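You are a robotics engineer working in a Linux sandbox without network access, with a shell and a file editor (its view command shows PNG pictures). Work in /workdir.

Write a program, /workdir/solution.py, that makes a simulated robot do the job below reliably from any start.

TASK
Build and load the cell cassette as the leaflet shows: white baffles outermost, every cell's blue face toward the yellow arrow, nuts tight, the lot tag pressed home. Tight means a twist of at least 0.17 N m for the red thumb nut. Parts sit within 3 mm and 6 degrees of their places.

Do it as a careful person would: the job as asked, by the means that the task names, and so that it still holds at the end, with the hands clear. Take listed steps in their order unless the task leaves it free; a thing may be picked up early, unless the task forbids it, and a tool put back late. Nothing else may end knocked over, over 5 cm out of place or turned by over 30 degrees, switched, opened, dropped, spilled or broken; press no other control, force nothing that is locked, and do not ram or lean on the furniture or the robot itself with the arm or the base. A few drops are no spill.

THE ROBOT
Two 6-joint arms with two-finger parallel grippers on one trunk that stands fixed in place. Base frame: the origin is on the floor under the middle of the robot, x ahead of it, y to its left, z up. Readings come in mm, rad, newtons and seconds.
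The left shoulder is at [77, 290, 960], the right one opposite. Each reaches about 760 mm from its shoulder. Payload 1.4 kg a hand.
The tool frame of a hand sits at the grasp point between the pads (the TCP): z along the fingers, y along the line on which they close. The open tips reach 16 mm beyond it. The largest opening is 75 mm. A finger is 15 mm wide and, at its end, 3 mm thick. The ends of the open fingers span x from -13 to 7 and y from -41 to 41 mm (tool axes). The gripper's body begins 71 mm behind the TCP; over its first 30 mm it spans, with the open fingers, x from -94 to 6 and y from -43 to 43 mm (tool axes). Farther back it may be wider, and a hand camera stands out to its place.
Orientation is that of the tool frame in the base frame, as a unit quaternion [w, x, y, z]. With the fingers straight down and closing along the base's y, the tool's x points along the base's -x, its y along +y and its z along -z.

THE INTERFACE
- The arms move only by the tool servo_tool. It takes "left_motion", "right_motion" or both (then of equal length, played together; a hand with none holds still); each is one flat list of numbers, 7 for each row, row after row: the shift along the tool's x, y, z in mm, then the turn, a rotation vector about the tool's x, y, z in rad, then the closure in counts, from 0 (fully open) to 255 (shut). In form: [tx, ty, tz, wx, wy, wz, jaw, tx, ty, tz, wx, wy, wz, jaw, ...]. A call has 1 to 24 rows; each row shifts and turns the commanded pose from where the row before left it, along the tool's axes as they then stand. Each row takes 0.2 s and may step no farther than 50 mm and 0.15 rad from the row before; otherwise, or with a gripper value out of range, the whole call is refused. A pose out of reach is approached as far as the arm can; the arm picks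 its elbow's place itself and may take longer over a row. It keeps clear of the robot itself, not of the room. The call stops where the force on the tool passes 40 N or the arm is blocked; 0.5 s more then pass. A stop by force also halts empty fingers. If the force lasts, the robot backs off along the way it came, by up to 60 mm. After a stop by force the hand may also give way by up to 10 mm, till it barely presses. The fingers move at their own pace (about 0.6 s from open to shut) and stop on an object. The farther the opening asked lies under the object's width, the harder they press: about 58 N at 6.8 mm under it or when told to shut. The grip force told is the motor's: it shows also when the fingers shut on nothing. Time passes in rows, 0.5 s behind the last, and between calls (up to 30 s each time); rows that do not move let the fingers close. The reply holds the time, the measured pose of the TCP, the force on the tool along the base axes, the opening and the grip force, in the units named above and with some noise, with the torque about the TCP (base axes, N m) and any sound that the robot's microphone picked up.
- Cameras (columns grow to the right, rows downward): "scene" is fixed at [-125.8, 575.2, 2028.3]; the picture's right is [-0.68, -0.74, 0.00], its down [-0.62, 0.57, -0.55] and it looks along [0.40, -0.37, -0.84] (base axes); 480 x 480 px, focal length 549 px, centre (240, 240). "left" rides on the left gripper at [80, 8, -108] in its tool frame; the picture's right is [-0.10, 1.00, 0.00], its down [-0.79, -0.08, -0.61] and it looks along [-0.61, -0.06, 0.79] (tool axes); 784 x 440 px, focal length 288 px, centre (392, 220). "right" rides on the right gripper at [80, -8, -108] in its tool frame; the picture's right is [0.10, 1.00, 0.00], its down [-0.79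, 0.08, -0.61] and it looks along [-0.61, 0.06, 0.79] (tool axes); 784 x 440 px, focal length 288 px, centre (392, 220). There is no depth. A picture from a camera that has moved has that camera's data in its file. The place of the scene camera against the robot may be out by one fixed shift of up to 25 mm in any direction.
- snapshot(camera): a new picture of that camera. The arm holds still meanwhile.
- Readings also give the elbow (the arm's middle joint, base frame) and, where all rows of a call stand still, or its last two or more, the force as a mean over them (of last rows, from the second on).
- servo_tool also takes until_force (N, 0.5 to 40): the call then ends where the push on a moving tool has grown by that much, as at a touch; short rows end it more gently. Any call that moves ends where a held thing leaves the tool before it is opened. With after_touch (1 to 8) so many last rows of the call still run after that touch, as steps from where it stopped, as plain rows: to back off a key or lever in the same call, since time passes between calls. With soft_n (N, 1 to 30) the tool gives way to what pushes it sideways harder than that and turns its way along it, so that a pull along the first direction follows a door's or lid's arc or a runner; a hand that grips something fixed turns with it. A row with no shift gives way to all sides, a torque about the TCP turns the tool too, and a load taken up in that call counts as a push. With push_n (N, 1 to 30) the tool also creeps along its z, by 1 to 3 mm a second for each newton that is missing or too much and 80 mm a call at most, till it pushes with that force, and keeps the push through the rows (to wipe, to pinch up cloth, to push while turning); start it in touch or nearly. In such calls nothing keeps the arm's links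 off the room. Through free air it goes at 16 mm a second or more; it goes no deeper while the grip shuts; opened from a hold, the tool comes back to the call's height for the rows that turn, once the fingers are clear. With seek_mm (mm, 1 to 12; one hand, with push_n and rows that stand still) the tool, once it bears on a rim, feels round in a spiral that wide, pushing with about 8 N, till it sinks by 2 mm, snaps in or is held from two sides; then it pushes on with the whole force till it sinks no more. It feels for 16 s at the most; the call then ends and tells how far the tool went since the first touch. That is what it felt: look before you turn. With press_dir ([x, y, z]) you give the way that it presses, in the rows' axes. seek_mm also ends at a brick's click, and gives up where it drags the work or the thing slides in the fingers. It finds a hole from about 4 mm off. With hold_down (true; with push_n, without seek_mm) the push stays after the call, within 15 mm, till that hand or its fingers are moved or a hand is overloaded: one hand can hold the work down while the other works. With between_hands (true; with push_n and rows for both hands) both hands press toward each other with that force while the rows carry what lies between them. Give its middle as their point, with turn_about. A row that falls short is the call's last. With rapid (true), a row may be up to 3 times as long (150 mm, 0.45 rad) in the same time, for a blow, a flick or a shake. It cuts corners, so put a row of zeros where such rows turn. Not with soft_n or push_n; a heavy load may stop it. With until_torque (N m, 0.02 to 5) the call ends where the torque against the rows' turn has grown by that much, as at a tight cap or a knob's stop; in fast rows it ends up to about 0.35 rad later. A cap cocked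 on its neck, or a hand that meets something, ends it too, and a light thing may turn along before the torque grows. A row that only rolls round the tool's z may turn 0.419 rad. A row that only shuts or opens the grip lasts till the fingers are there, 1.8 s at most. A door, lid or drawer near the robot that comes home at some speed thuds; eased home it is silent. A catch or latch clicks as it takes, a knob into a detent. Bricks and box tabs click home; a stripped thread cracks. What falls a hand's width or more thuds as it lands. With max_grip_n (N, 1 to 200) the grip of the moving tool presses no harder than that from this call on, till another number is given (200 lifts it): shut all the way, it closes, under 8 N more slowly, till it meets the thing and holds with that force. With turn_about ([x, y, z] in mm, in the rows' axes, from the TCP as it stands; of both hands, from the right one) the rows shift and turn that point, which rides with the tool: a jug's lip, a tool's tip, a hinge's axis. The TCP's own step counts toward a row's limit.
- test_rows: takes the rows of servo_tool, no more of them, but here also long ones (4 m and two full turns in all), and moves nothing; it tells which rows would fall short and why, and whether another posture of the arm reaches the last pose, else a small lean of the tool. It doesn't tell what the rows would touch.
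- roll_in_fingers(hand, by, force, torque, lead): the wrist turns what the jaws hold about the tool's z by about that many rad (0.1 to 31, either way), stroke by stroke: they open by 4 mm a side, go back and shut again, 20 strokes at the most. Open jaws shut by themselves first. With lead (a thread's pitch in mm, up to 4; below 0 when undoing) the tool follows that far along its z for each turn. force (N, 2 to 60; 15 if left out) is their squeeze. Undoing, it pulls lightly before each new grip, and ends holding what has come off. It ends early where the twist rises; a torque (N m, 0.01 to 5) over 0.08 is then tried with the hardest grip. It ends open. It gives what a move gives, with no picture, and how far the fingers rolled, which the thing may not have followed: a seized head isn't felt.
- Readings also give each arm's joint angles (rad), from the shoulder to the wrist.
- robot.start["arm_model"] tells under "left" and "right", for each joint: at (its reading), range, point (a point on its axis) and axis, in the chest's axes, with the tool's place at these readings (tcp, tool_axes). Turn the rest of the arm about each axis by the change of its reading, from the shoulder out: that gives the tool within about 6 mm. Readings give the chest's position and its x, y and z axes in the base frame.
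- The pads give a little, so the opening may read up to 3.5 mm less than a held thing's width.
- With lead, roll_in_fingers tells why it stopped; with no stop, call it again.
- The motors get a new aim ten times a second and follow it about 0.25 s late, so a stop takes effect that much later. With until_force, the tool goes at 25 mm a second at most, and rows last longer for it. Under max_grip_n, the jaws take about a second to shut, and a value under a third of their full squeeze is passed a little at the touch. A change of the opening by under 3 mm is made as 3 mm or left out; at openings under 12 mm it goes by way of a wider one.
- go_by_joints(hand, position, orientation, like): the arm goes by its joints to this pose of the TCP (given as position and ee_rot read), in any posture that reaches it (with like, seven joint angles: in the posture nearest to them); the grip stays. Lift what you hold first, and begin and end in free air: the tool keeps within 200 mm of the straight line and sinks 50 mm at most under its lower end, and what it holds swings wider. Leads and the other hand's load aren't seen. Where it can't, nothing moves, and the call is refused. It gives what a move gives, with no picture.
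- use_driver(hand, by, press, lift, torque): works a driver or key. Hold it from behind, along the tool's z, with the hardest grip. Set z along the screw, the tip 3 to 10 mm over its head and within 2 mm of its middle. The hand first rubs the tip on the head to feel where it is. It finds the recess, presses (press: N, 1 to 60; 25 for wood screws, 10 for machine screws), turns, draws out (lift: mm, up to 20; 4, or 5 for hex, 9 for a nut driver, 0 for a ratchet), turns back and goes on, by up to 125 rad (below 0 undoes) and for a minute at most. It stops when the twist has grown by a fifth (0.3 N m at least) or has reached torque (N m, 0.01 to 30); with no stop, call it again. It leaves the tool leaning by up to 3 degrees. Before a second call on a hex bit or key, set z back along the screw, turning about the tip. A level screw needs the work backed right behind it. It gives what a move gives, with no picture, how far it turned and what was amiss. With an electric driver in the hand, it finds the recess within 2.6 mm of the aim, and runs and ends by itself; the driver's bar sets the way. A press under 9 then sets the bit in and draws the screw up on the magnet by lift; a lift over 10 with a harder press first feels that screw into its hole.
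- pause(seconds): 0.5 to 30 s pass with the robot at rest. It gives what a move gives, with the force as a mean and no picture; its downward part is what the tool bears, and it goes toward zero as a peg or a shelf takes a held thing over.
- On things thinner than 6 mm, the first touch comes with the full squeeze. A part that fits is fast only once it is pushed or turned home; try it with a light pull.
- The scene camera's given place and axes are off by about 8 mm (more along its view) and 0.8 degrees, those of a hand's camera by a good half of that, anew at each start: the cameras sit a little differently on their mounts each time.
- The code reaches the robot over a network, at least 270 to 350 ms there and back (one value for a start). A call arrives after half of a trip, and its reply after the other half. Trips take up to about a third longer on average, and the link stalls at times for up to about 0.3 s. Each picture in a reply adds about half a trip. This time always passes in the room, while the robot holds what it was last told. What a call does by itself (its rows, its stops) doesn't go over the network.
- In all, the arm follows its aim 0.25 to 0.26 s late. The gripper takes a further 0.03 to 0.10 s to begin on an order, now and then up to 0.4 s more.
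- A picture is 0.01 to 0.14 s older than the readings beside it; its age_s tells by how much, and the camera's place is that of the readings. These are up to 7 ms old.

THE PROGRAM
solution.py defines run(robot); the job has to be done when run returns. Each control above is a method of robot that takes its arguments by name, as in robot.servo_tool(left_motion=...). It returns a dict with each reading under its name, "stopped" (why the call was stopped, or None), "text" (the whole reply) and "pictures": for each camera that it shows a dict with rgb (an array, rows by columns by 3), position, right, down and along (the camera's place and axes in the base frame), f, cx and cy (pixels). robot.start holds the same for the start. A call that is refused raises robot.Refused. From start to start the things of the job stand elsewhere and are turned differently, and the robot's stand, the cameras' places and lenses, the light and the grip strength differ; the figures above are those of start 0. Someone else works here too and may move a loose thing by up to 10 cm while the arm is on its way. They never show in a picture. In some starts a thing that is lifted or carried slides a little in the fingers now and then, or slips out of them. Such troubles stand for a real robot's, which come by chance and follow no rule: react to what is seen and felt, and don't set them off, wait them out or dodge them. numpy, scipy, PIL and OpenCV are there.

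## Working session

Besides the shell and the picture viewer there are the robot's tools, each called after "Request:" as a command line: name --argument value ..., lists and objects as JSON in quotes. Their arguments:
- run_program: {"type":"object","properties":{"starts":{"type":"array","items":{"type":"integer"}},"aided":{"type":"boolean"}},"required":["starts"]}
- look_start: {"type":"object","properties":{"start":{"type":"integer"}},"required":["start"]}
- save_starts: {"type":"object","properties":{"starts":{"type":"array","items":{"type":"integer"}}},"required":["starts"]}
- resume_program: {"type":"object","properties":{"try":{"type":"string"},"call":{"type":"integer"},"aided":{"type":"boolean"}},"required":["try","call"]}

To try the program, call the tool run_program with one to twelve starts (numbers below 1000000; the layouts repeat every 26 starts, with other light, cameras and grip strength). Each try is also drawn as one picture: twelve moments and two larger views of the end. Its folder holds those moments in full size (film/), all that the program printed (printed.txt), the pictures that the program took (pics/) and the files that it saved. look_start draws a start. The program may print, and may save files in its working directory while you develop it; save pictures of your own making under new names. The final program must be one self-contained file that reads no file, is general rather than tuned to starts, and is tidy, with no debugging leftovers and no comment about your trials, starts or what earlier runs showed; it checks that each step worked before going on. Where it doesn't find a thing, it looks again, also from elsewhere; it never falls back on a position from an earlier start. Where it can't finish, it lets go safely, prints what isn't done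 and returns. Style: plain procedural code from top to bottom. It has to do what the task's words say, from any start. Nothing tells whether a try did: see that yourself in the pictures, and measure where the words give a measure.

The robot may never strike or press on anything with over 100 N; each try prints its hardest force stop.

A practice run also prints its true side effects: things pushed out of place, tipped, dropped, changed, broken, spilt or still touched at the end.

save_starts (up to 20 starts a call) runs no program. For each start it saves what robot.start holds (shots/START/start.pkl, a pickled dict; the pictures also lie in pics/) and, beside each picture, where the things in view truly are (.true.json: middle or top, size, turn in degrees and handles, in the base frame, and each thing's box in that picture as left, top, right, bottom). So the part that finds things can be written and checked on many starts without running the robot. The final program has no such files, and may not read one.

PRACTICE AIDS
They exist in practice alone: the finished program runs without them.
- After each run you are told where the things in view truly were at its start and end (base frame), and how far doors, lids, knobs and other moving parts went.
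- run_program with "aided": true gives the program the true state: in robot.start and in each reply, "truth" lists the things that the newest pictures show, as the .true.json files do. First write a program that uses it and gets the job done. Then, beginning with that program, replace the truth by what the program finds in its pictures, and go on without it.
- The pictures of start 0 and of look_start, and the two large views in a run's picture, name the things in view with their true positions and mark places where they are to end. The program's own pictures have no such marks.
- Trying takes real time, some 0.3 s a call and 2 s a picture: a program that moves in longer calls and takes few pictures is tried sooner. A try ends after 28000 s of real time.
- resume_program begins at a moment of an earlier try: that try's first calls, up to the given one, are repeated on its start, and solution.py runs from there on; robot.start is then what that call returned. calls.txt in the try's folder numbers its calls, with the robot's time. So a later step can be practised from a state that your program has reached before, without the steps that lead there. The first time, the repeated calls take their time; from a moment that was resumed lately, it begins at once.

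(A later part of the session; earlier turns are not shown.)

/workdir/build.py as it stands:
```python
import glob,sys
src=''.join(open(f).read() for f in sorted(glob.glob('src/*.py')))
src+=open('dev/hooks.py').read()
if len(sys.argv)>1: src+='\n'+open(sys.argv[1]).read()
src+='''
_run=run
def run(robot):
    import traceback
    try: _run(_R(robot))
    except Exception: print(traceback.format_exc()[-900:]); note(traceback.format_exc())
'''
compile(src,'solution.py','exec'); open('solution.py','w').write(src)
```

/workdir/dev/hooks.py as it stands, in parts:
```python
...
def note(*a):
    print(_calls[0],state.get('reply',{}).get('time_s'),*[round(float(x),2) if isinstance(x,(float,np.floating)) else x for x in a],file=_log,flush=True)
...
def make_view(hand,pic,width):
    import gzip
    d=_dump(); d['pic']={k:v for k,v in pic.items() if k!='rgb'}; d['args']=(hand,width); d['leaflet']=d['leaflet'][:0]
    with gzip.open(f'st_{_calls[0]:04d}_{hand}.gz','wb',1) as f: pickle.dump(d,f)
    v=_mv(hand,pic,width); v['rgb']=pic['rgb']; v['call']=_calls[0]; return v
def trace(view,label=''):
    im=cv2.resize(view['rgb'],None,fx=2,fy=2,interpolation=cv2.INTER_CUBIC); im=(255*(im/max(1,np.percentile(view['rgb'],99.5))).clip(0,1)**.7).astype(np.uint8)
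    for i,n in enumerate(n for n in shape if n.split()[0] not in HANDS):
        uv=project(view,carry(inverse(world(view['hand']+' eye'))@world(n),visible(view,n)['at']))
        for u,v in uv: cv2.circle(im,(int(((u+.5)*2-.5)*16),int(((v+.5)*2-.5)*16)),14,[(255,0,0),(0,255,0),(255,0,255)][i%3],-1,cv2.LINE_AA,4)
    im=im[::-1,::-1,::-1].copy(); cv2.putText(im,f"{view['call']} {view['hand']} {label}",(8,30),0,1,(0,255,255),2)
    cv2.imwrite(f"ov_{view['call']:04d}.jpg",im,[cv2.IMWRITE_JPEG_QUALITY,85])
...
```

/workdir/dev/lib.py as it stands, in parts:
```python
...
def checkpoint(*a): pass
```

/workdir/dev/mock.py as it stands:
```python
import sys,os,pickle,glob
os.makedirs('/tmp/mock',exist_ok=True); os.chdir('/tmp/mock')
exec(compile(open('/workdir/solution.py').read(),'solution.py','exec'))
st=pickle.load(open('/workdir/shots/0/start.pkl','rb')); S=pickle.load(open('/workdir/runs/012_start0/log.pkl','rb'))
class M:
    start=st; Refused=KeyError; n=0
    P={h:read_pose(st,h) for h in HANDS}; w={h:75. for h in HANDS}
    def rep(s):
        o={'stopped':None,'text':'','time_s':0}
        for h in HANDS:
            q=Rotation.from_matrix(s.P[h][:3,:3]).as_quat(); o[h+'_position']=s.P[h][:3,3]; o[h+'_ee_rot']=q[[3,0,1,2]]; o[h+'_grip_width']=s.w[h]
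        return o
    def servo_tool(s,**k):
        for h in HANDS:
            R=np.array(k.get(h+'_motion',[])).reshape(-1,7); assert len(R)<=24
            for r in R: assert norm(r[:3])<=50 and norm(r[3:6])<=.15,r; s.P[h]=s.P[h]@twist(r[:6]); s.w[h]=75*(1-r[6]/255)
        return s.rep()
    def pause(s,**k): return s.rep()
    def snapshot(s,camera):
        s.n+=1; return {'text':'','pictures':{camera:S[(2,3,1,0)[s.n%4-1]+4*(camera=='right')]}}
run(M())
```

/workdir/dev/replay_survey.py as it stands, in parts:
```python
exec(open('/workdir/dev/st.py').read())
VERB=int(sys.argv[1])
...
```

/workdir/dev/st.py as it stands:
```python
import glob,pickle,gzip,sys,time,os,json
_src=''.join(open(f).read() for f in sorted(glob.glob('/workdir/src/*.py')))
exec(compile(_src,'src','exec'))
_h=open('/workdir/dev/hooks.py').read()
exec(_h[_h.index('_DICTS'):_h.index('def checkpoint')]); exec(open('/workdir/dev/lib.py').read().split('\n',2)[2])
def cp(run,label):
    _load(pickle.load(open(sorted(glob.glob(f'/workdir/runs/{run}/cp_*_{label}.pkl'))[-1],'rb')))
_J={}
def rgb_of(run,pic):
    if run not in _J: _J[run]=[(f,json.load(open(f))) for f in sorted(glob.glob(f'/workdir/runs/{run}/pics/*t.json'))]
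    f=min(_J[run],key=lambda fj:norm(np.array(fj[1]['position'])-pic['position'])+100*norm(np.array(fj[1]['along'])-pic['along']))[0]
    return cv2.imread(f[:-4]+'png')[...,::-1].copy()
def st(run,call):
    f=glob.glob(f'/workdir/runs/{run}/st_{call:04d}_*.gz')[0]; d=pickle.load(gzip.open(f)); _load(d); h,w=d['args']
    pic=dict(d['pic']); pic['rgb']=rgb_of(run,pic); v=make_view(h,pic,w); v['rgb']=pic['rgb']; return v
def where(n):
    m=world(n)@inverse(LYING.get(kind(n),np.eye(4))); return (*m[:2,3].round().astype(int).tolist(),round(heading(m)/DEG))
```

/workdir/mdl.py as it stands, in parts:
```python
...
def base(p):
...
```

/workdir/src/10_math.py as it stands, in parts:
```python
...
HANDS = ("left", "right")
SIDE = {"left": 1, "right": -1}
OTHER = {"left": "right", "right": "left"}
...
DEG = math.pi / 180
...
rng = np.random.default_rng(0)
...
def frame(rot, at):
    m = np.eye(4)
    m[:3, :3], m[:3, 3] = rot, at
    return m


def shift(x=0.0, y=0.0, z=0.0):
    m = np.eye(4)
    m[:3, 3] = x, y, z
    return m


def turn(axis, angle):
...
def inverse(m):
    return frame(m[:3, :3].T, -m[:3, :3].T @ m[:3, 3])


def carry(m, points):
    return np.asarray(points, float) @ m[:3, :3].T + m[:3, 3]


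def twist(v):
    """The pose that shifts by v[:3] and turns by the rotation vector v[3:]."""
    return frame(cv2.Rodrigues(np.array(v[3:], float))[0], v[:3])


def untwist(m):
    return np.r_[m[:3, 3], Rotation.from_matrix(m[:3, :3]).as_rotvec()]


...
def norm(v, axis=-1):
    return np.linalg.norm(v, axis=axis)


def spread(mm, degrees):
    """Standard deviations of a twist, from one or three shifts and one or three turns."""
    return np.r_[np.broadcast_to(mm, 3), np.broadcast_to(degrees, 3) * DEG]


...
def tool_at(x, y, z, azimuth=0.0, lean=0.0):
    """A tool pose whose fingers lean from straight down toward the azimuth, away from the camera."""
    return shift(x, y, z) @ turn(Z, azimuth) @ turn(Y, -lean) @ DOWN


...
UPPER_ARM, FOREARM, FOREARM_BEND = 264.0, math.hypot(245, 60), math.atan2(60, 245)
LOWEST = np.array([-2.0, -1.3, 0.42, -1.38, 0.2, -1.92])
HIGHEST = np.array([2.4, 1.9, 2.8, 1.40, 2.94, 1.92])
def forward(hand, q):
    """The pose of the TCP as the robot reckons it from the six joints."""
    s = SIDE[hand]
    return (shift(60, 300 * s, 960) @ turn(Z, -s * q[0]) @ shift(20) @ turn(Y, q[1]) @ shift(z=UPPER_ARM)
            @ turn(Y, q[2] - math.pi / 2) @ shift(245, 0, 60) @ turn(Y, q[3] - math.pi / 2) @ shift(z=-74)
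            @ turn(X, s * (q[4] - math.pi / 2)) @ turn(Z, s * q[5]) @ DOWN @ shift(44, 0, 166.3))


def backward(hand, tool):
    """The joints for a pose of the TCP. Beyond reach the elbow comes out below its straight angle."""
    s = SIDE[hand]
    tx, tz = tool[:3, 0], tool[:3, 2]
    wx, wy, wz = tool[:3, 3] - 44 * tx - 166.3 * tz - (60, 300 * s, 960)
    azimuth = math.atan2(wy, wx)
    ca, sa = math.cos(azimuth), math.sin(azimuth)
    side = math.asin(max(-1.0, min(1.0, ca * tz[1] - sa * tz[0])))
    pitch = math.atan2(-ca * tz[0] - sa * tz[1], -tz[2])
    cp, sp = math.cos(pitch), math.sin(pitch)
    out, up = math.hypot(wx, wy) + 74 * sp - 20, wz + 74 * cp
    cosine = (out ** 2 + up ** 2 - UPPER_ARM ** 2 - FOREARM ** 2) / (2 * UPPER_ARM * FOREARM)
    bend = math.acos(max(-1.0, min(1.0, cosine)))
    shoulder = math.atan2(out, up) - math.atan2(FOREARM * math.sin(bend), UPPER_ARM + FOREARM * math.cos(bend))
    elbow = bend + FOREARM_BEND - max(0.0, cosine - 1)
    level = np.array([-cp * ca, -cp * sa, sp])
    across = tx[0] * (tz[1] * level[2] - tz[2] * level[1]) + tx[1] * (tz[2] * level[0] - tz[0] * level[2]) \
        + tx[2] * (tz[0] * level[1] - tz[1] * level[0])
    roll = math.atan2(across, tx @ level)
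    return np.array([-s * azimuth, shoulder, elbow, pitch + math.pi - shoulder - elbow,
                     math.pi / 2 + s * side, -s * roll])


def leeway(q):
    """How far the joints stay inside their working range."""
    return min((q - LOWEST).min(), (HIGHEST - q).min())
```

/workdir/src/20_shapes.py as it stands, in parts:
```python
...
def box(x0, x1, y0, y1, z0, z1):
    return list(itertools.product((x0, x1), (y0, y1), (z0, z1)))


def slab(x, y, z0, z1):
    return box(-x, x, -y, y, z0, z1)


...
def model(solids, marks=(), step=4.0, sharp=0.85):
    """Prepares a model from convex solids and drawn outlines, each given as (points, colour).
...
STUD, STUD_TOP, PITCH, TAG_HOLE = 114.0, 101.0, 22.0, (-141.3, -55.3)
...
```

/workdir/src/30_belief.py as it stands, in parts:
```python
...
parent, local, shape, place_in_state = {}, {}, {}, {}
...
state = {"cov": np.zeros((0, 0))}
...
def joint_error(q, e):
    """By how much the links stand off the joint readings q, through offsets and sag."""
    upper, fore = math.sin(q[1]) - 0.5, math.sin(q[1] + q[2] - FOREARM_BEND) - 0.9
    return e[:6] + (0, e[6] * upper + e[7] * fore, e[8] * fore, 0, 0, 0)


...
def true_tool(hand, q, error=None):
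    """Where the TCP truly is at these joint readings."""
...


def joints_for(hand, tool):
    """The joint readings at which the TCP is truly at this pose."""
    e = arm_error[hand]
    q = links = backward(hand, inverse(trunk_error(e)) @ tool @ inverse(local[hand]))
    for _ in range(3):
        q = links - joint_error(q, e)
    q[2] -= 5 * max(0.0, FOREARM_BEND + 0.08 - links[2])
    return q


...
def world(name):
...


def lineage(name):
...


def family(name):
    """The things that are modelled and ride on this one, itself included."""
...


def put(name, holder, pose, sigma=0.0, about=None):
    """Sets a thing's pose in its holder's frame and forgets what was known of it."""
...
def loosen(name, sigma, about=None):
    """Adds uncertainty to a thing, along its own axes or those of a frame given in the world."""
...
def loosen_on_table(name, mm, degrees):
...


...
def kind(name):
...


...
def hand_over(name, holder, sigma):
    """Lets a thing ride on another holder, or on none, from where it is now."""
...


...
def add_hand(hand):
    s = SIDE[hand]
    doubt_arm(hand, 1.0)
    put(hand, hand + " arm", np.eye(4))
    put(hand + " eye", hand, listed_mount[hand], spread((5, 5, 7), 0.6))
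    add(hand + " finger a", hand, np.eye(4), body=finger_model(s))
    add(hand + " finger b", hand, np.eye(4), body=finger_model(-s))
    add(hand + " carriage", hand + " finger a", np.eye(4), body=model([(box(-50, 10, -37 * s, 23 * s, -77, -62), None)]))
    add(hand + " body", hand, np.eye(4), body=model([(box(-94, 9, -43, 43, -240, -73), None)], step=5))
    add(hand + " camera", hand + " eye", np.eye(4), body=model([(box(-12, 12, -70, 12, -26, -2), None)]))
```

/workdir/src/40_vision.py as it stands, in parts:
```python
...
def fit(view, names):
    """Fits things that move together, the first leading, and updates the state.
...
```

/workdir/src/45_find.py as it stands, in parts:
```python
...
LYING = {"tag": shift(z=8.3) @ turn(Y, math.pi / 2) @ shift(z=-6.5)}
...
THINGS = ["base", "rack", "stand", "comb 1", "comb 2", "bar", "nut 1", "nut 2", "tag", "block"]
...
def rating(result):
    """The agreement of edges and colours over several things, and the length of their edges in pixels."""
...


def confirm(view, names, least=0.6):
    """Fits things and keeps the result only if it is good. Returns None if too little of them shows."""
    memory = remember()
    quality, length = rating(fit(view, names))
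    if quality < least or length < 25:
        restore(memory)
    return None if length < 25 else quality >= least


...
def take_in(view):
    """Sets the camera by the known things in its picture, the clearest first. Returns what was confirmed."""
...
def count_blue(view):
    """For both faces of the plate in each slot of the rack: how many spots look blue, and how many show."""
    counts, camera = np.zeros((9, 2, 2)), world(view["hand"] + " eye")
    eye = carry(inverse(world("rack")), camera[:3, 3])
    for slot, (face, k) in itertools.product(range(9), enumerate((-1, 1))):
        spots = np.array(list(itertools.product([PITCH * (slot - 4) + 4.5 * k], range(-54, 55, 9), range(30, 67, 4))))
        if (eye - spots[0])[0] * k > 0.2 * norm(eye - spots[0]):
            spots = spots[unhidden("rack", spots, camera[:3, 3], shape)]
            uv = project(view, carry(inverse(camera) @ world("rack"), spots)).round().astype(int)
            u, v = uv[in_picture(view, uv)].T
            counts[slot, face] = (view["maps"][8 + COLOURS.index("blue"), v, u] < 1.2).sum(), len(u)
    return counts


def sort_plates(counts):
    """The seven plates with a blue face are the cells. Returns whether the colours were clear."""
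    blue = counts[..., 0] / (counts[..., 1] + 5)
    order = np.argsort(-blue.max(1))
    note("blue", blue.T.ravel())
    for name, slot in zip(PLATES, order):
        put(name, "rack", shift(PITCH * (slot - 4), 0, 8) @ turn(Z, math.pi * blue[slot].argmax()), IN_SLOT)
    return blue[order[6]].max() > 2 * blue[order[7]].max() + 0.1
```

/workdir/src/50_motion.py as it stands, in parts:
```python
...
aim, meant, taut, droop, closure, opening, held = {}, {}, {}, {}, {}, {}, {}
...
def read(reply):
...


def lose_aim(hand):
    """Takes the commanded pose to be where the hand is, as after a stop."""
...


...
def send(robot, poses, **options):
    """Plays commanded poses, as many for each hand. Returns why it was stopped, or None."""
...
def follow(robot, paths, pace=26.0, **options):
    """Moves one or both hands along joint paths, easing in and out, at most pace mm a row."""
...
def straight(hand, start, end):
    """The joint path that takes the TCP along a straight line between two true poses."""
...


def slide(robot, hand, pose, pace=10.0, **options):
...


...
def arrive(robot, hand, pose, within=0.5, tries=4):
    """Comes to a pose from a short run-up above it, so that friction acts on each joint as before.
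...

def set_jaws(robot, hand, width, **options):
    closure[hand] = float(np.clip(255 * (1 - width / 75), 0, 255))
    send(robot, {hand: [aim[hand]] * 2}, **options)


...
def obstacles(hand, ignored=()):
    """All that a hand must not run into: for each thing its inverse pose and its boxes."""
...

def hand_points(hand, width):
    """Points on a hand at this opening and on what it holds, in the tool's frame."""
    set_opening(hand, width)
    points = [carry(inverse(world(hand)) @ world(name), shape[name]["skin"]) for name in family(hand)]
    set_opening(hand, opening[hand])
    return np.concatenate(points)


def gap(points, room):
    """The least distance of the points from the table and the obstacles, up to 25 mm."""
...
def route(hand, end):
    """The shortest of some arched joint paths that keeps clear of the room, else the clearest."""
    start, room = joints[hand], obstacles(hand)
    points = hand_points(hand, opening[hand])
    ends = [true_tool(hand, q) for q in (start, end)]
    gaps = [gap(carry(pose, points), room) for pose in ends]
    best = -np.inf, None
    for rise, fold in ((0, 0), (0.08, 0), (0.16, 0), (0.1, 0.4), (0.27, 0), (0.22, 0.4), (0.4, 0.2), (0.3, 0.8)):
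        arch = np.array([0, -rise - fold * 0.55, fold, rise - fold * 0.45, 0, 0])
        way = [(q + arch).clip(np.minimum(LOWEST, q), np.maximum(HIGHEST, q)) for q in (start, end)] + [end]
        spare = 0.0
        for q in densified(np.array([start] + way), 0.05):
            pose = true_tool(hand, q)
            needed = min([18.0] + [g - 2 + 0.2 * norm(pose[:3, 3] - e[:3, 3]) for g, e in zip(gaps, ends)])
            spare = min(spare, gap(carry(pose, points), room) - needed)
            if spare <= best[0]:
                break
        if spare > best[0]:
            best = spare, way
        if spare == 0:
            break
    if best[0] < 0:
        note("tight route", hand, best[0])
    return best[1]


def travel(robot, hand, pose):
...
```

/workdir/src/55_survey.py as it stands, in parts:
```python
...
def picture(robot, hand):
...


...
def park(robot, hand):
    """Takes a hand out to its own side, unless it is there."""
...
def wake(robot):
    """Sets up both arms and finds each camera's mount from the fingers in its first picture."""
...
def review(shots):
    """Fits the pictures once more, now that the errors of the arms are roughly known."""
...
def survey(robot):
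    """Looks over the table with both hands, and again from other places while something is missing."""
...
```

```bash
cd /workdir
python - <<'E'
s=open('src/10_math.py').read()
a=s.index('def backward'); 
s=s[:a]+'''def backward(hand, tool):
    """The joints for one or many poses of the TCP. Beyond reach the elbow comes out below its straight angle."""
    s = SIDE[hand]
    tx, tz = np.moveaxis(tool[..., :3, 0], -1, 0), np.moveaxis(tool[..., :3, 2], -1, 0)
    wx, wy, wz = np.moveaxis(tool[..., :3, :] @ (-44, 0, -166.3, 1) - (60, 300 * s, 960), -1, 0)
    azimuth = np.arctan2(wy, wx)
    ca, sa = np.cos(azimuth), np.sin(azimuth)
    side = np.arcsin(np.clip(ca * tz[1] - sa * tz[0], -1, 1))
    pitch = np.arctan2(ca * tz[0] + sa * tz[1], -tz[2])
    cp, sp = np.cos(pitch), np.sin(pitch)
    out, up = np.hypot(wx, wy) - 74 * sp - 20, wz + 74 * cp
    cosine = (out ** 2 + up ** 2 - UPPER_ARM ** 2 - FOREARM ** 2) / (2 * UPPER_ARM * FOREARM)
    bend = np.arccos(np.clip(cosine, -1, 1))
    shoulder = np.arctan2(out, up) - np.arctan2(FOREARM * np.sin(bend), UPPER_ARM + FOREARM * np.cos(bend))
    elbow = bend + FOREARM_BEND - np.maximum(0, cosine - 1)
    level = np.array([-cp * ca, -cp * sa, -sp])
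    roll = np.arctan2((tx * np.cross(tz, level, axis=0)).sum(0), (tx * level).sum(0))
    return np.stack([-s * azimuth, shoulder, elbow, math.pi - pitch - shoulder - elbow,
                     math.pi / 2 + s * side, -s * roll], -1)


def leeway(q):
    """How far the joints stay inside their working range."""
    return np.minimum(q - LOWEST, HIGHEST - q).min(-1)
'''
open('src/10_math.py','w').write(s)
s=open('src/30_belief.py').read()
s=s.replace('''    upper, fore = math.sin(q[1]) - 0.5, math.sin(q[1] + q[2] - FOREARM_BEND) - 0.9
    return e[:6] + (0, e[6] * upper + e[7] * fore, e[8] * fore, 0, 0, 0)
''','''    upper, fore = np.sin(q[..., 1:2]) - 0.5, np.sin(q[..., 1:2] + q[..., 2:3] - FOREARM_BEND) - 0.9
    return e[:6] + upper * (0, e[6], 0, 0, 0, 0) + fore * (0, e[7], e[8], 0, 0, 0)
''').replace('''    q[2] -= 5 * max(0.0, FOREARM_BEND + 0.08 - links[2])''','''    q[..., 2] -= 5 * np.maximum(0, FOREARM_BEND + 0.08 - links[..., 2])''').replace('is truly at this pose."""','is truly at this pose, or at each of many."""')
open('src/30_belief.py','w').write(s)
E
cat > /tmp/t.py <<'E'
exec(open('/workdir/dev/st.py').read())
cp('015_start7','survey')
Q=rng.uniform(LOWEST*.5+.3,HIGHEST*.5+.3,(200,6))
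for h in HANDS:
    T=np.array([forward(h,q) for q in Q]); print(np.median(abs(backward(h,T)-Q).max(1)),abs(backward(h,T[0])-Q[0]).max())
    T=np.array([true_tool(h,q)@local[h] for q in Q]); print(np.median(abs(joints_for(h,T)-Q).max(1)))
t=time.time(); [joints_for('left',T[0]) for i in range(1000)]; print(time.time()-t)
t=time.time(); joints_for('left',np.repeat(T,500,0)); print(time.time()-t)
E
python /tmp/t.py
```

```text
6.661338147750939e-16 3.4416913763379853e-15
2.2896569085162355e-09
6.661338147750939e-16 3.4416913763379853e-15
2.2957241108123583e-09
0.1145789623260498
0.07947540283203125
```

```bash
cd /workdir && python - <<'E'
import cv2,numpy as np
a=cv2.imread('runs/015_start7/ov_0018.jpg') if False else None
import glob
print(sorted(glob.glob('runs/015_start7/*'))[:40])
E
cat runs/015_start7/log.txt | grep -v find | head -20
```

```text
['runs/015_start7/calls.txt', 'runs/015_start7/cp_0018_survey.pkl', 'runs/015_start7/film', 'runs/015_start7/film.png', 'runs/015_start7/log.txt', 'runs/015_start7/ov_0018.jpg', 'runs/015_start7/pics', 'runs/015_start7/printed.txt', 'runs/015_start7/solution.py', 'runs/015_start7/st_0000_left.gz', 'runs/015_start7/st_0000_right.gz', 'runs/015_start7/st_0003_left.gz', 'runs/015_start7/st_0005_left.gz', 'runs/015_start7/st_0007_left.gz', 'runs/015_start7/st_0009_left.gz', 'runs/015_start7/st_0012_right.gz', 'runs/015_start7/st_0014_right.gz', 'runs/015_start7/st_0016_right.gz', 'runs/015_start7/st_0018_left.gz', 'runs/015_start7/st_0018_right.gz']
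18 47.1 blue [0.94 0.88 0.91 0.93 0.93 0.94 0.95 0.   0.   0.   0.   0.   0.   0.   0.   0.   0.   0.  ]
18 47.1 CHECKPOINT survey
```

```bash
cd /workdir && cat > src/60_plan.py <<'E'


# ---------------------------------------------------------------- choosing grasps

TIP = np.array([(8.2, 0, 12.7), (-3, 0, 14.9), (-16.8, 0, -0.5)])
LEANS = (-30, -20, -10, 0, 10, 20, 30, 38, 45)
ABOVE, STAND_OFF = shift(z=22), shift(z=-30)


def grasp(x, y, floor, azimuth, lean):
    """The tool pose, in a thing's frame, whose pads are over (x, y) and reach down to the height floor."""
    tool = tool_at(0, 0, 0, azimuth * DEG, lean * DEG)
    return shift(*(x, y) - carry(tool, (0, 0, 8))[:2], floor - carry(tool, TIP)[:, 2].min()) @ tool


def grasps(spots, floor, azimuths, leans=LEANS):
    return [(grasp(x, y, floor, azimuth, lean), math.hypot(x, y) / 40 + (lean / 30) ** 2)
            for (x, y), azimuth, lean in itertools.product(spots, azimuths, leans)]


def tag_grasps():
    """Grasps of the lying tag's head that leave its stem free and let the hand stand it up."""
    found = []
    for azimuth, lean in ((180, 50), (0, -40)):
        tool = grasp(0, 0, 2.5, azimuth, lean)
        found.append((inverse(LYING["tag"]) @ shift(-6.5 - carry(tool, TIP)[:, 0].min()) @ tool, 0.0))
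    return found


def handling(width, lift, entry, choices):
    """How wide a thing is in the grip, how far it rises to come free, and how high over its seat it enters."""
    poses, costs = map(np.array, zip(*choices))
    return {"width": width, "jaws": width + 14, "lift": lift, "entry": entry, "grasps": poses, "costs": costs}


PLATE_HANDLING = handling(4, 26, 58, grasps([(0, y) for y in range(-45, 46, 15)], 49, (90, -90)))
HANDLING = {
    "cell": PLATE_HANDLING,
    "baffle": PLATE_HANDLING,
    "end plate": handling(12, 22, 91, grasps([(0, y) for y in range(-45, 46, 15)], 47, (90, -90))),
    "comb": handling(18, 22, 22, grasps([(x, 0) for x in range(-77, 78, 22)], 3, (0, 180))),
    "bar": handling(22, 22, 25, grasps([(x, 0) for x in range(-80, 81, 20)], 2.5, (0, 180))),
    "nut": handling(25, 22, 15, grasps([(0, 0)], 3, range(0, 360, 15))),
    "tag": handling(16.6, 22, 11, tag_grasps()),
}


def ease(hand, tools, *rises):
    """The leeway of the joints at many tool poses, and at each of these heights above them."""
    return np.min([leeway(joints_for(hand, shift(z=rise) @ tools)) for rise in (0,) + rises], 0)


def has_room(hand, tool, width, room):
    """Whether the hand keeps clear of everything on its way down to this pose."""
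    fingers = hand_points(hand, width, [hand + " finger a", hand + " finger b"])
    rest = hand_points(hand, width, [hand + " carriage", hand + " body", hand + " camera"])
    return all(gap(carry(pose, fingers), room) > 1.8 and gap(carry(pose, rest), room) > 7
               for pose in (tool, shift(z=11) @ tool, ABOVE @ tool @ STAND_OFF))


def plan(name, goals, rise, start=None, allowed=True):
    """The best hand, grasp and goal for taking a thing to one of these poses from that far above, or None."""
    how = HANDLING[kind(name)]
    start = world(name) if start is None else start
    options = []
    for hand in HANDS:
        spare = np.minimum(ease(hand, start @ how["grasps"], how["lift"]), ease(hand, goals[:, None] @ how["grasps"], rise))
        cost = how["costs"] + 0.25 / (0.04 + spare.clip(0, 0.4))
        options += [(cost[i, j], hand, j, i) for i, j in np.argwhere((spare > 0.02) & allowed)]
    others = [n for n in shape if n.split()[0] in HANDS]
    rooms = {hand: (obstacles(hand, others), obstacles(hand, others + [name])) for hand in HANDS}
    free = {}
    for _, hand, j, i in sorted(options):
        if (hand, j) not in free:
            free[hand, j] = has_room(hand, start @ how["grasps"][j], how["jaws"], rooms[hand][0])
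        if free[hand, j] and has_room(hand, goals[i] @ how["grasps"][j], how["jaws"], rooms[hand][1]):
            return hand, j, i
    return None
E
cat > src/70_skills.py <<'E'


# ---------------------------------------------------------------- taking and placing

IN_GRIP = spread((1.0, 0.15, 1.0), (0.4, 1.0, 0.4))


def root(name):
    return lineage(name)[-1]


def look(robot, hand):
    """Takes a picture and brings all that shows in it up to date. Returns for each thing whether it fits."""
    view = picture(robot, hand)
    confirmed = {}
    for holder, name in held.items():
        for doubt in (1, 6):
            if not confirmed.get(name):
                loosen(name, IN_GRIP * doubt, world(holder))
                confirmed[name] = confirm(view, [name], 0.7)
    for name in THINGS:
        if parent[name] is None:
            loosen_on_table(name, 0.6, 0.3)
    confirmed.update(take_in(view))
    trace(view, "look")
    return confirmed


def offset(name, pose):
    """The twist from a pose to where a thing is, in the pose's axes."""
    return untwist(inverse(pose) @ world(name))


def rest(robot, hand):
    send(robot, {hand: [aim[hand]]})


def back_off(robot, hand):
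    tool = world(hand)
    follow(robot, {hand: straight(hand, tool, ABOVE @ tool) + straight(hand, ABOVE @ tool, ABOVE @ tool @ STAND_OFF)}, 14)


def grip(robot, hand, name, hold, how):
    """Shuts the hand on a thing in the grasp hold. Returns whether the opening is right."""
    park(robot, OTHER[hand])
    closure[hand] = counts(how["jaws"])
    travel(robot, hand, ABOVE @ world(name) @ hold @ STAND_OFF)
    look(robot, hand)
    slide(robot, hand, shift(z=8) @ ABOVE @ world(name) @ hold)
    arrive(robot, hand, ABOVE @ world(name) @ hold, 1.0, 2)
    look(robot, hand)
    slide(robot, hand, world(name) @ hold, 7)
    rest(robot, hand)
    note("at grasp", name, offset(hand, world(name) @ hold) * (1, 1, 1, 57, 57, 57))
    set_jaws(robot, hand, 0)
    note("shut", opening[hand], offset(hand, world(name) @ hold) * (1, 1, 1, 57, 57, 57))
    return -4.5 < opening[hand] - how["width"] < 2


def pick(robot, hand, name, hold):
    how = HANDLING[kind(name)]
    grip(robot, hand, name, hold, how)
    slip = untwist(inverse(world(hand)) @ world(name) @ hold) * (1, 0, 1, 0, 1, 0)
    put(name, hand, twist(slip) @ inverse(hold), IN_GRIP, world(hand))
    held[hand] = name
    slide(robot, hand, shift(z=how["lift"]) @ world(hand), 7)
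    result = look(robot, hand)[name]
    note("in hand", untwist(local[name] @ hold) * (1, 1, 1, 57, 57, 57))
    return result


def release(robot, hand, holder):
    name = held.pop(hand)
    set_jaws(robot, hand, HANDLING[kind(name)]["jaws"])
    hand_over(name, holder, spread(1.0, 1.0))
    back_off(robot, hand)
    return look(robot, hand)


def insert(robot, hand, name, seat, depth=None):
    """Lowers the held thing into its seat on the base."""
    entry = HANDLING[kind(name)]["entry"]

    def tool(height):
        return world("base") @ shift(z=height) @ seat @ inverse(local[name])

    def miss():
        return untwist(inverse(seat) @ inverse(world("base")) @ world(name))

    travel(robot, hand, tool(entry + 14))
    look(robot, hand)
    for attempt in range(8):
        arrive(robot, hand, tool(entry + 3))
        look(robot, hand)
        note("hover", name, miss() * (1, 1, 1, 57, 57, 57))
        if norm(miss()[:2]) < 0.5 + 0.15 * attempt:
            slide(robot, hand, tool(entry - 9), 3)
            rest(robot, hand)
            note("peck", name, miss() * (1, 1, 1, 57, 57, 57), state["reply"][hand + "_ft_force"])
            if miss()[2] < entry - 4:
                break
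            look(robot, hand)
            note("blocked", name, miss() * (1, 1, 1, 57, 57, 57))
            slide(robot, hand, tool(entry + 8))
    else:
        return False
    slide(robot, hand, tool((depth or 0) - 3), 6)
    rest(robot, hand)
    note("down", name, miss() * (1, 1, 1, 57, 57, 57), state["reply"][hand + "_ft_force"])
    return True
E
python - <<'E'
s=open('/workdir/src/50_motion.py').read()
s=s.replace('''def set_jaws(robot, hand, width, **options):
    closure[hand] = float(np.clip(255 * (1 - width / 75), 0, 255))
''','''def counts(width):
    return float(np.clip(255 * (1 - width / 75), 0, 255))


def set_jaws(robot, hand, width, **options):
    closure[hand] = counts(width)
''').replace('''def hand_points(hand, width):
    """Points on a hand at this opening and on what it holds, in the tool's frame."""''','''def hand_points(hand, width, parts):
    """Points on these parts of a hand at this opening, in the tool's frame."""''').replace('''shape[name]["skin"]) for name in family(hand)]''','''shape[name]["skin"]) for name in parts]''').replace("hand_points(hand, opening[hand])","hand_points(hand, opening[hand], family(hand))")
open('/workdir/src/50_motion.py','w').write(s)
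s=open('/workdir/src/45_find.py').read()
s=s.replace("counts, camera = np.zeros((9, 2, 2))","tally, camera = np.zeros((9, 2, 2))").replace("counts[slot, face]","tally[slot, face]").replace("return counts","return tally").replace("sort_plates(counts)","sort_plates(tally)").replace("counts[..., 0] / (counts[..., 1] + 5)","tally[..., 0] / (tally[..., 1] + 5)")
s=s.replace('''    quality, length = rating(fit(view, names))
    if quality < least''','''    result = fit(view, names)
    quality, length = rating(result)
    note("  fit", length > 0 and names[0], quality, length, np.array(result[names[0]][:2])) if length > 0 else 0
    if quality < least''')
open('/workdir/src/45_find.py','w').write(s)
s=open('/workdir/src/55_survey.py').read()
s=s.replace("counts","tally")
open('/workdir/src/55_survey.py','w').write(s)
s=open('/workdir/dev/hooks.py').read()
s=s.replace("    with gzip.open(f'st_{_calls[0]:04d}_{hand}.gz','wb',1) as f: pickle.dump(d,f)\n","    if _calls[0] not in _n:\n        with gzip.open(f'st_{_calls[0]:04d}_{hand}.gz','wb',1) as f: pickle.dump(d,f)\n    _n.append(_calls[0])\n")
open('/workdir/dev/hooks.py','w').write(s)
E
cat > src/80_job.py <<'E'


# ---------------------------------------------------------------- the job

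HALF_TURN = turn(Z, math.pi)


def seats(name):
    """The poses on the base that a part may take and that no other part has taken."""
    ends = {"tag": [shift(*TAG_HOLE, 16)], "bar": [shift(z=76)],
            "end plate": [shift(k * STUD, 0, 10) for k in (-1, 1)],
            "nut": [shift(k * STUD, 0, 86) for k in (-1, 1)],
            "comb": [turn(Z, a) @ shift(0, -66.5, 54) for a in (0, math.pi)],
            "baffle": [shift(k * PITCH, 0, 10) for k in (-4, 4)],
            "cell": [shift(k * PITCH, 0, 10) for k in range(-3, 4)]}[kind(name)]
    turns = {"tag": 24, "nut": 24, "comb": 1, "cell": 1}.get(kind(name), 2)
    taken = [local[n][:3, 3] for n in shape if parent[n] == "base" and kind(n) == kind(name) and n != name]
    return np.array([pose @ turn(Z, 2 * math.pi * k / turns) for pose in ends for k in range(turns)
                     if all(norm(pose[:3, 3] - at) > 10 for at in taken)])
E
cat > /tmp/t.py <<'E'
exec(open('/workdir/dev/st.py').read())
for k in (0,4,5,6,7,8,9,10,11,12,13,14):
    cp(f'015_start{k}','survey'); o=[]; t=time.time()
    for n in ['tag','end plate 1','end plate 2','comb 1','comb 2','baffle 1','cell 1','bar','nut 1','nut 2']:
        S=seats(n); p=plan(n,world('base')@S,HANDLING[kind(n)]['entry']+6)
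        o.append('-' if p is None else p[0][0]+str(p[1])+'/'+str(p[2]))
    print(k,where('base'),*o,round(time.time()-t,1))
E
python /tmp/t.py
```

```text
0 (484, 56, -96) - l58/0 l58/0 l57/0 l86/1 r115/2 r59/6 l85/1 r40/29 r202/33 0.3
4 (491, 113, -94) - l68/1 l68/1 l58/0 l58/0 r60/2 r60/6 l86/1 r68/24 - 0.2
5 (486, -21, -80) - l59/0 l59/0 l140/1 l140/1 r67/3 r58/6 l77/0 - - 0.3
6 (412, -46, -110) - l58/0 l58/0 l57/0 l57/0 r66/3 r57/5 r85/0 r209/28 r48/24 0.3
7 (442, 87, -85) - l58/0 l58/0 l57/0 l57/0 r59/2 r59/5 l76/0 r94/46 l177/4 0.2
8 (488, 30, 89) - l59/3 l59/3 l140/0 - r68/0 r68/0 l86/0 l76/33 - 0.3
9 (496, 36, -91) - l60/0 l60/0 l59/0 l58/0 - r59/6 l86/1 - r5/30 0.2
10 (559, 67, 83) - l68/2 l68/2 l58/1 l58/1 - r87/0 - r6/18 r105/7 0.2
11 (534, -78, -76) - l68/1 l68/1 l41/0 l41/0 - r59/3 l5/0 - r32/26 0.2
12 (499, 122, 71) - l59/1 l59/1 l57/1 l66/1 r60/1 l69/0 l84/1 r86/10 r68/12 0.2
13 (451, 109, -89) - l67/1 l67/1 l57/0 - - r59/6 l82/0 l75/15 r50/25 0.2
14 (609, -40, 2) - l61/1 l61/1 - r60/0 r70/1 r64/0 r123/1 r41/0 r104/12 0.2
```

```bash
cd /workdir && sed -i 's/for azimuth, lean in ((180, 50), (0, -40)):/for azimuth, lean in ((180, 48), (180, 45), (180, 42), (0, -42), (0, -39), (0, -36)):/' src/60_plan.py && cat > /tmp/t.py <<'E'
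exec(open('/workdir/dev/st.py').read())
how=HANDLING['tag']; G=how['grasps']
for k in (0,4,5,6,7,8,9,10,11,12,13,14):
    cp(f'015_start{k}','survey'); h='left'
    S=world('base')@seats('tag'); others=[n for n in shape if n.split()[0] in HANDS]; room=obstacles(h,others)
    e=ease(h,S[:,None]@G,17)
    if k==0:
        for j,g in enumerate(G):
            for T in (world('tag')@g,S[3]@g):
                print(j,[ (p,round(gap(carry(T,hand_points(h,30,[h+' '+p])),[]),1)) for p in ('finger a','carriage','body','camera')],end='')
            print()
    print(k,where('tag'),ease(h,world('tag')@G,22),[int(has_room(h,world('tag')@g,30,room)) for g in G],[sum(has_room(h,S[i]@G[j],30,room) for i in np.flatnonzero(e[:,j]>.02)) for j in range(len(G))],(e>.02).sum(0))
E
python /tmp/t.py | sed 's/np.float64//g'
```

```text
0 [('finger a', (2.5)), ('carriage', 25.0), ('body', 25.0), ('camera', (-40.1))]0 [('finger a', (16.1)), ('carriage', 25.0), ('body', (20.6)), ('camera', 25.0)]
1 [('finger a', (2.5)), ('carriage', 25.0), ('body', 25.0), ('camera', (-32.5))]1 [('finger a', (16.1)), ('carriage', 25.0), ('body', (14.0)), ('camera', 25.0)]
2 [('finger a', (2.5)), ('carriage', 25.0), ('body', 25.0), ('camera', (-24.7))]2 [('finger a', (16.1)), ('carriage', 25.0), ('body', (7.3)), ('camera', 25.0)]
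3 [('finger a', (2.5)), ('carriage', 25.0), ('body', (6.9)), ('camera', 25.0)]3 [('finger a', (16.1)), ('carriage', 25.0), ('body', 25.0), ('camera', (-26.4))]
4 [('finger a', (2.5)), ('carriage', 25.0), ('body', (13.5)), ('camera', 25.0)]4 [('finger a', (16.1)), ('carriage', 25.0), ('body', 25.0), ('camera', (-34.0))]
5 [('finger a', (2.5)), ('carriage', 25.0), ('body', (20.1)), ('camera', 25.0)]5 [('finger a', (16.1)), ('carriage', 25.0), ('body', 25.0), ('camera', (-42.1))]
0 (576, 265, -104) [0.36 0.39 0.41 0.42 0.44 0.43] [0, 0, 0, 0, 0, 0] [0, 0, 0, 0, 0, 0] [ 9  9  9 12 12 12]
4 (537, 541, -116) [ 0.76  0.8   0.84 -0.42 -0.41 -0.4 ] [0, 0, 0, 0, 0, 0] [0, 0, 0, 0, 0, 0] [ 7  7  6 12 12 11]
5 (365, 365, -115) [0.28 0.3  0.32 0.17 0.15 0.13] [0, 0, 0, 0, 0, 0] [0, 0, 0, 0, 0, 0] [ 7  7  7 12 12 12]
6 (263, 391, -81) [0.04 0.11 0.18 0.38 0.35 0.33] [0, 0, 0, 0, 0, 0] [0, 0, 0, 0, 0, 0] [ 8  7  7 12 12 11]
7 (287, 371, -34) [-0.75 -0.71 -0.68  0.3   0.35  0.4 ] [0, 0, 0, 0, 0, 0] [0, 0, 0, 0, 0, 0] [11 10 10  9  8  7]
8 (326, 178, -92) [-0.49 -0.45 -0.4   0.24  0.3   0.35] [0, 0, 0, 0, 0, 0] [0, 0, 0, 0, 0, 0] [0 0 0 6 7 7]
9 (363, 277, 68) [-0.43 -0.39 -0.34  0.33  0.38  0.43] [0, 0, 0, 0, 0, 1] [0, 0, 0, 0, 0, 0] [ 8  7  6 12 11 11]
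10 (367, 435, 103) [-0.3  -0.25 -0.21  0.35  0.39  0.43] [0, 0, 0, 0, 1, 1] [0, 0, 0, 0, 0, 0] [0 0 0 5 5 5]
11 (621, 403, -81) [-2.62 -2.47 -2.34 -3.26 -3.07 -2.89] [0, 0, 0, 0, 0, 0] [0, 0, 0, 0, 0, 0] [ 6  6  6 12 12 11]
12 (294, 340, 23) [-1.19 -1.18 -1.18  0.17  0.22  0.28] [0, 0, 0, 0, 0, 0] [0, 0, 0, 0, 0, 0] [ 3  3  2 11 11 11]
13 (489, 598, 13) [ -7.8   -7.19  -6.59 -10.61 -10.05  -9.48] [0, 0, 0, 0, 1, 1] [0, 0, 0, 0, 0, 0] [10  9  8 12 12 10]
14 (747, 141, -21) [-21.17 -20.38 -19.56 -24.87 -24.17 -23.45] [0, 0, 0, 0, 0, 0] [0, 0, 0, 0, 0, 0] [1 1 1 9 9 9]
```

```bash
cd /workdir && sed -i 's/box(-12, 12, -70, 12, -26, -2)/box(-12, 12, -12, 70, -26, -2)/' src/30_belief.py && python /tmp/t.py | sed 's/np.float64//g' && python - <<'E'
import cv2,glob
ims=[]
for k in (1,5,11):
    im=cv2.imread(f'/workdir/shots/{k}/pics/000_scene.png'); ims.append(cv2.resize(im,None,fx=1.2,fy=1.2,interpolation=cv2.INTER_CUBIC))
import numpy as np
cv2.imwrite('/workdir/v/a.png',np.hstack(ims))
E
```

```text
0 [('finger a', (2.5)), ('carriage', 25.0), ('body', 25.0), ('camera', (17.6))]0 [('finger a', (16.1)), ('carriage', 25.0), ('body', (20.6)), ('camera', 25.0)]
1 [('finger a', (2.5)), ('carriage', 25.0), ('body', 25.0), ('camera', (24.9))]1 [('finger a', (16.1)), ('carriage', 25.0), ('body', (14.0)), ('camera', 25.0)]
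2 [('finger a', (2.5)), ('carriage', 25.0), ('body', 25.0), ('camera', 25.0)]2 [('finger a', (16.1)), ('carriage', 25.0), ('body', (7.3)), ('camera', 25.0)]
3 [('finger a', (2.5)), ('carriage', 25.0), ('body', (6.9)), ('camera', 25.0)]3 [('finger a', (16.1)), ('carriage', 25.0), ('body', 25.0), ('camera', 25.0)]
4 [('finger a', (2.5)), ('carriage', 25.0), ('body', (13.5)), ('camera', 25.0)]4 [('finger a', (16.1)), ('carriage', 25.0), ('body', 25.0), ('camera', (23.8))]
5 [('finger a', (2.5)), ('carriage', 25.0), ('body', (20.1)), ('camera', 25.0)]5 [('finger a', (16.1)), ('carriage', 25.0), ('body', 25.0), ('camera', (15.7))]
0 (576, 265, -104) [0.36 0.39 0.41 0.42 0.44 0.43] [0, 0, 1, 0, 0, 0] [0, 0, 0, 0, 0, 0] [ 9  9  9 12 12 12]
4 (537, 541, -116) [ 0.76  0.8   0.84 -0.42 -0.41 -0.4 ] [0, 0, 0, 0, 0, 0] [0, 0, 0, 0, 0, 0] [ 7  7  6 12 12 11]
5 (365, 365, -115) [0.28 0.3  0.32 0.17 0.15 0.13] [0, 0, 1, 0, 0, 0] [0, 0, 0, 0, 0, 0] [ 7  7  7 12 12 12]
6 (263, 391, -81) [0.04 0.11 0.18 0.38 0.35 0.33] [0, 1, 1, 0, 0, 0] [0, 0, 0, 0, 0, 0] [ 8  7  7 12 12 11]
7 (287, 371, -34) [-0.75 -0.71 -0.68  0.3   0.35  0.4 ] [1, 1, 1, 0, 0, 0] [0, 0, 0, 0, 0, 0] [11 10 10  9  8  7]
8 (326, 178, -92) [-0.49 -0.45 -0.4   0.24  0.3   0.35] [0, 0, 0, 0, 0, 0] [0, 0, 0, 0, 0, 0] [0 0 0 6 7 7]
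9 (363, 277, 68) [-0.43 -0.39 -0.34  0.33  0.38  0.43] [1, 1, 1, 0, 0, 1] [0, 0, 0, 0, 0, 0] [ 8  7  6 12 11 11]
10 (367, 435, 103) [-0.3  -0.25 -0.21  0.35  0.39  0.43] [1, 1, 1, 0, 1, 1] [0, 0, 0, 0, 0, 0] [0 0 0 5 5 5]
11 (621, 403, -81) [-2.62 -2.47 -2.34 -3.26 -3.07 -2.89] [0, 0, 0, 0, 0, 0] [0, 0, 0, 0, 0, 0] [ 6  6  6 12 12 11]
12 (294, 340, 23) [-1.19 -1.18 -1.18  0.17  0.22  0.28] [0, 0, 1, 0, 0, 0] [0, 0, 0, 0, 0, 0] [ 3  3  2 11 11 11]
13 (489, 598, 13) [ -7.8   -7.19  -6.59 -10.61 -10.05  -9.48] [1, 1, 1, 0, 1, 1] [0, 0, 0, 0, 0, 0] [10  9  8 12 12 10]
14 (747, 141, -21) [-21.17 -20.38 -19.56 -24.87 -24.17 -23.45] [0, 0, 0, 0, 0, 0] [0, 0, 0, 0, 0, 0] [1 1 1 9 9 9]
```

View /workdir/v/a.png

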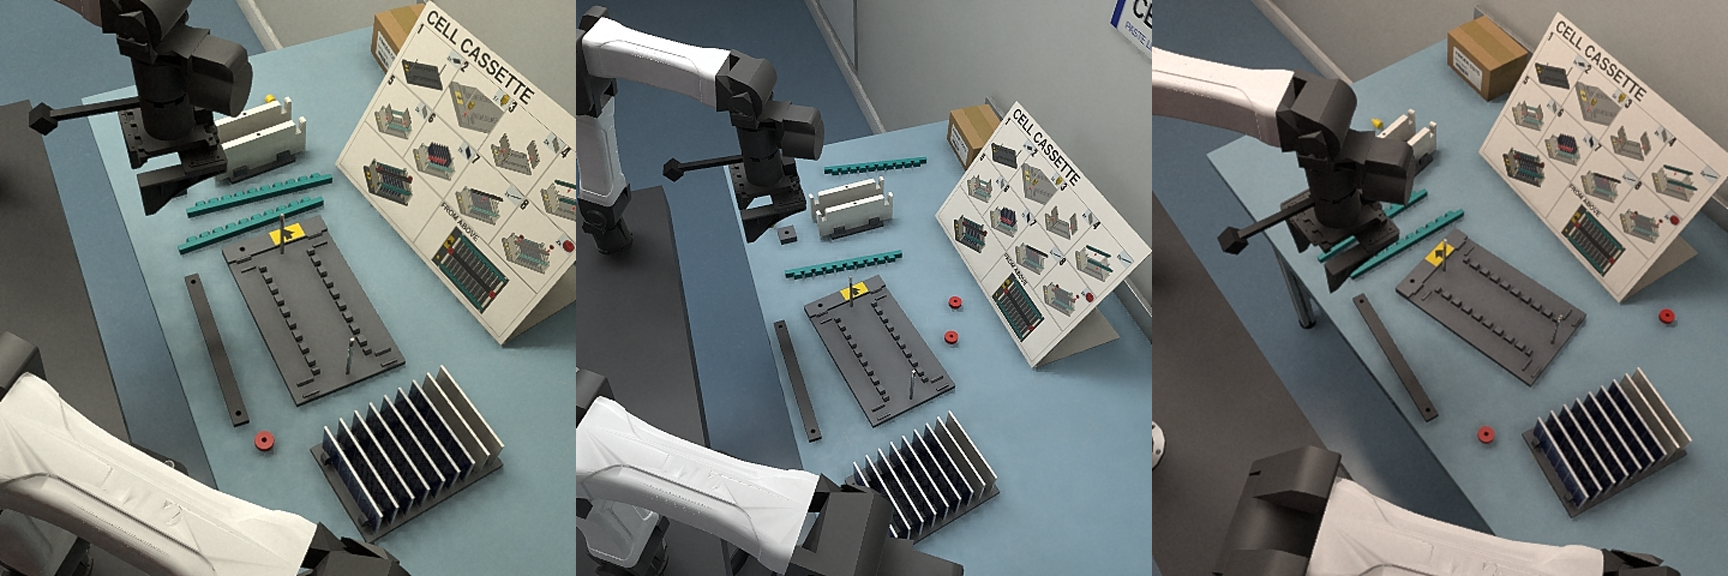

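```bash
cd /workdir && python - <<'E'
s=open('src/30_belief.py').read()
s=s.replace('''body=model([(box(-94, 9, -43, 43, -240, -73), None)], step=5))''','''body=model([(box(-94, 9, -43, 43, -240, -73), None),
                                                     (box(9, 85, 2 * s, 14 * s, -128, -114), None)], step=5))''').replace("box(-12, 12, -12, 70, -26, -2)","slab(12, 12, -26, -2)")
open('src/30_belief.py','w').write(s)
s=open('src/60_plan.py').read()
s=s.replace("for azimuth, lean in ((180, 48), (180, 45), (180, 42), (0, -42), (0, -39), (0, -36)):","for azimuth, lean in itertools.product((0, 180), (-41, -38, -20, 0, 20, 35, 44, 47, 50)):").replace("@ tool, 0.0))","@ tool, (lean / 30) ** 2))").replace("30, 38, 45)","30, 38, 45, 50)")
open('src/60_plan.py','w').write(s)
open('exp/s1.py','w').write('''def run(robot):
    wake(robot); survey(robot); checkpoint('survey'); done=[]
    for n in ['tag','end plate 1','end plate 2','comb 1','comb 2','baffle 1','baffle 2','cell 1','cell 2','bar','nut 1','nut 2']:
        S=seats(n); how=HANDLING[kind(n)]; depth={'tag':4,'nut':15}.get(kind(n),0)
        if kind(n)=='nut' and any('nut' in d for d in done): continue
        p=plan(n,world('base')@shift(z=depth)@S,how['entry']+6-depth,allowed=(abs(how['grasps'][:,2,2])>.999) if kind(n)=='nut' else True)
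        note('PLAN',n,p)
        if p is None: continue
        checkpoint(n); hand,j,i=p
        ok=pick(robot,hand,n,how['grasps'][j]); note('PICKED',ok)
        if kind(n)=='nut':
            T=lambda h: world('base')@shift(z=h)@S[i]@inverse(local[n])
            travel(robot,hand,T(30)); look(robot,hand)
            for _ in range(2): arrive(robot,hand,T(18)); look(robot,hand); note('hover',offset(n,world('base')@S[i]))
            slide(robot,hand,T(7),3); rest(robot,hand); look(robot,hand); note('on',offset(n,world('base')@S[i])); checkpoint('nuton')
            for _ in range(3):
                read(robot.roll_in_fingers(hand=hand,by=12.,force=15.,torque=.25,lead=1.)); lose_aim(hand); note('rolled',offset(hand,world('base')@S[i]),state['reply']['stopped'])
            closure[hand]=counts(40)
        else: ok=insert(robot,hand,n,S[i],depth); note('INSERTED',ok)
        release(robot,hand,'base'); note('SEATED',n,untwist(inverse(S[i])@local[n])*(1,1,1,57,57,57)); done.append(n+('' if ok else '!'))
    print(done)
''')
E
python build.py exp/s1.py && timeout 900 python dev/mock.py | tail -5; tail -5 /tmp/mock/log.txt | cut -c1-200
```

```text
['tag!', 'end plate 1!', 'end plate 2!', 'comb 1!', 'comb 2!', 'cell 1!', 'cell 2!', 'bar!']
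300 0   fit nut 1 0.97 83.43 [0.93 1.  ]
300 0   fit nut 2 0.94 76.86 [0.89 1.  ]
300 0 SEATED bar [-0.26 -0.73 27.85  0.    0.12  0.29]
300 0 PLAN nut 1 None
300 0 PLAN nut 2 None
```

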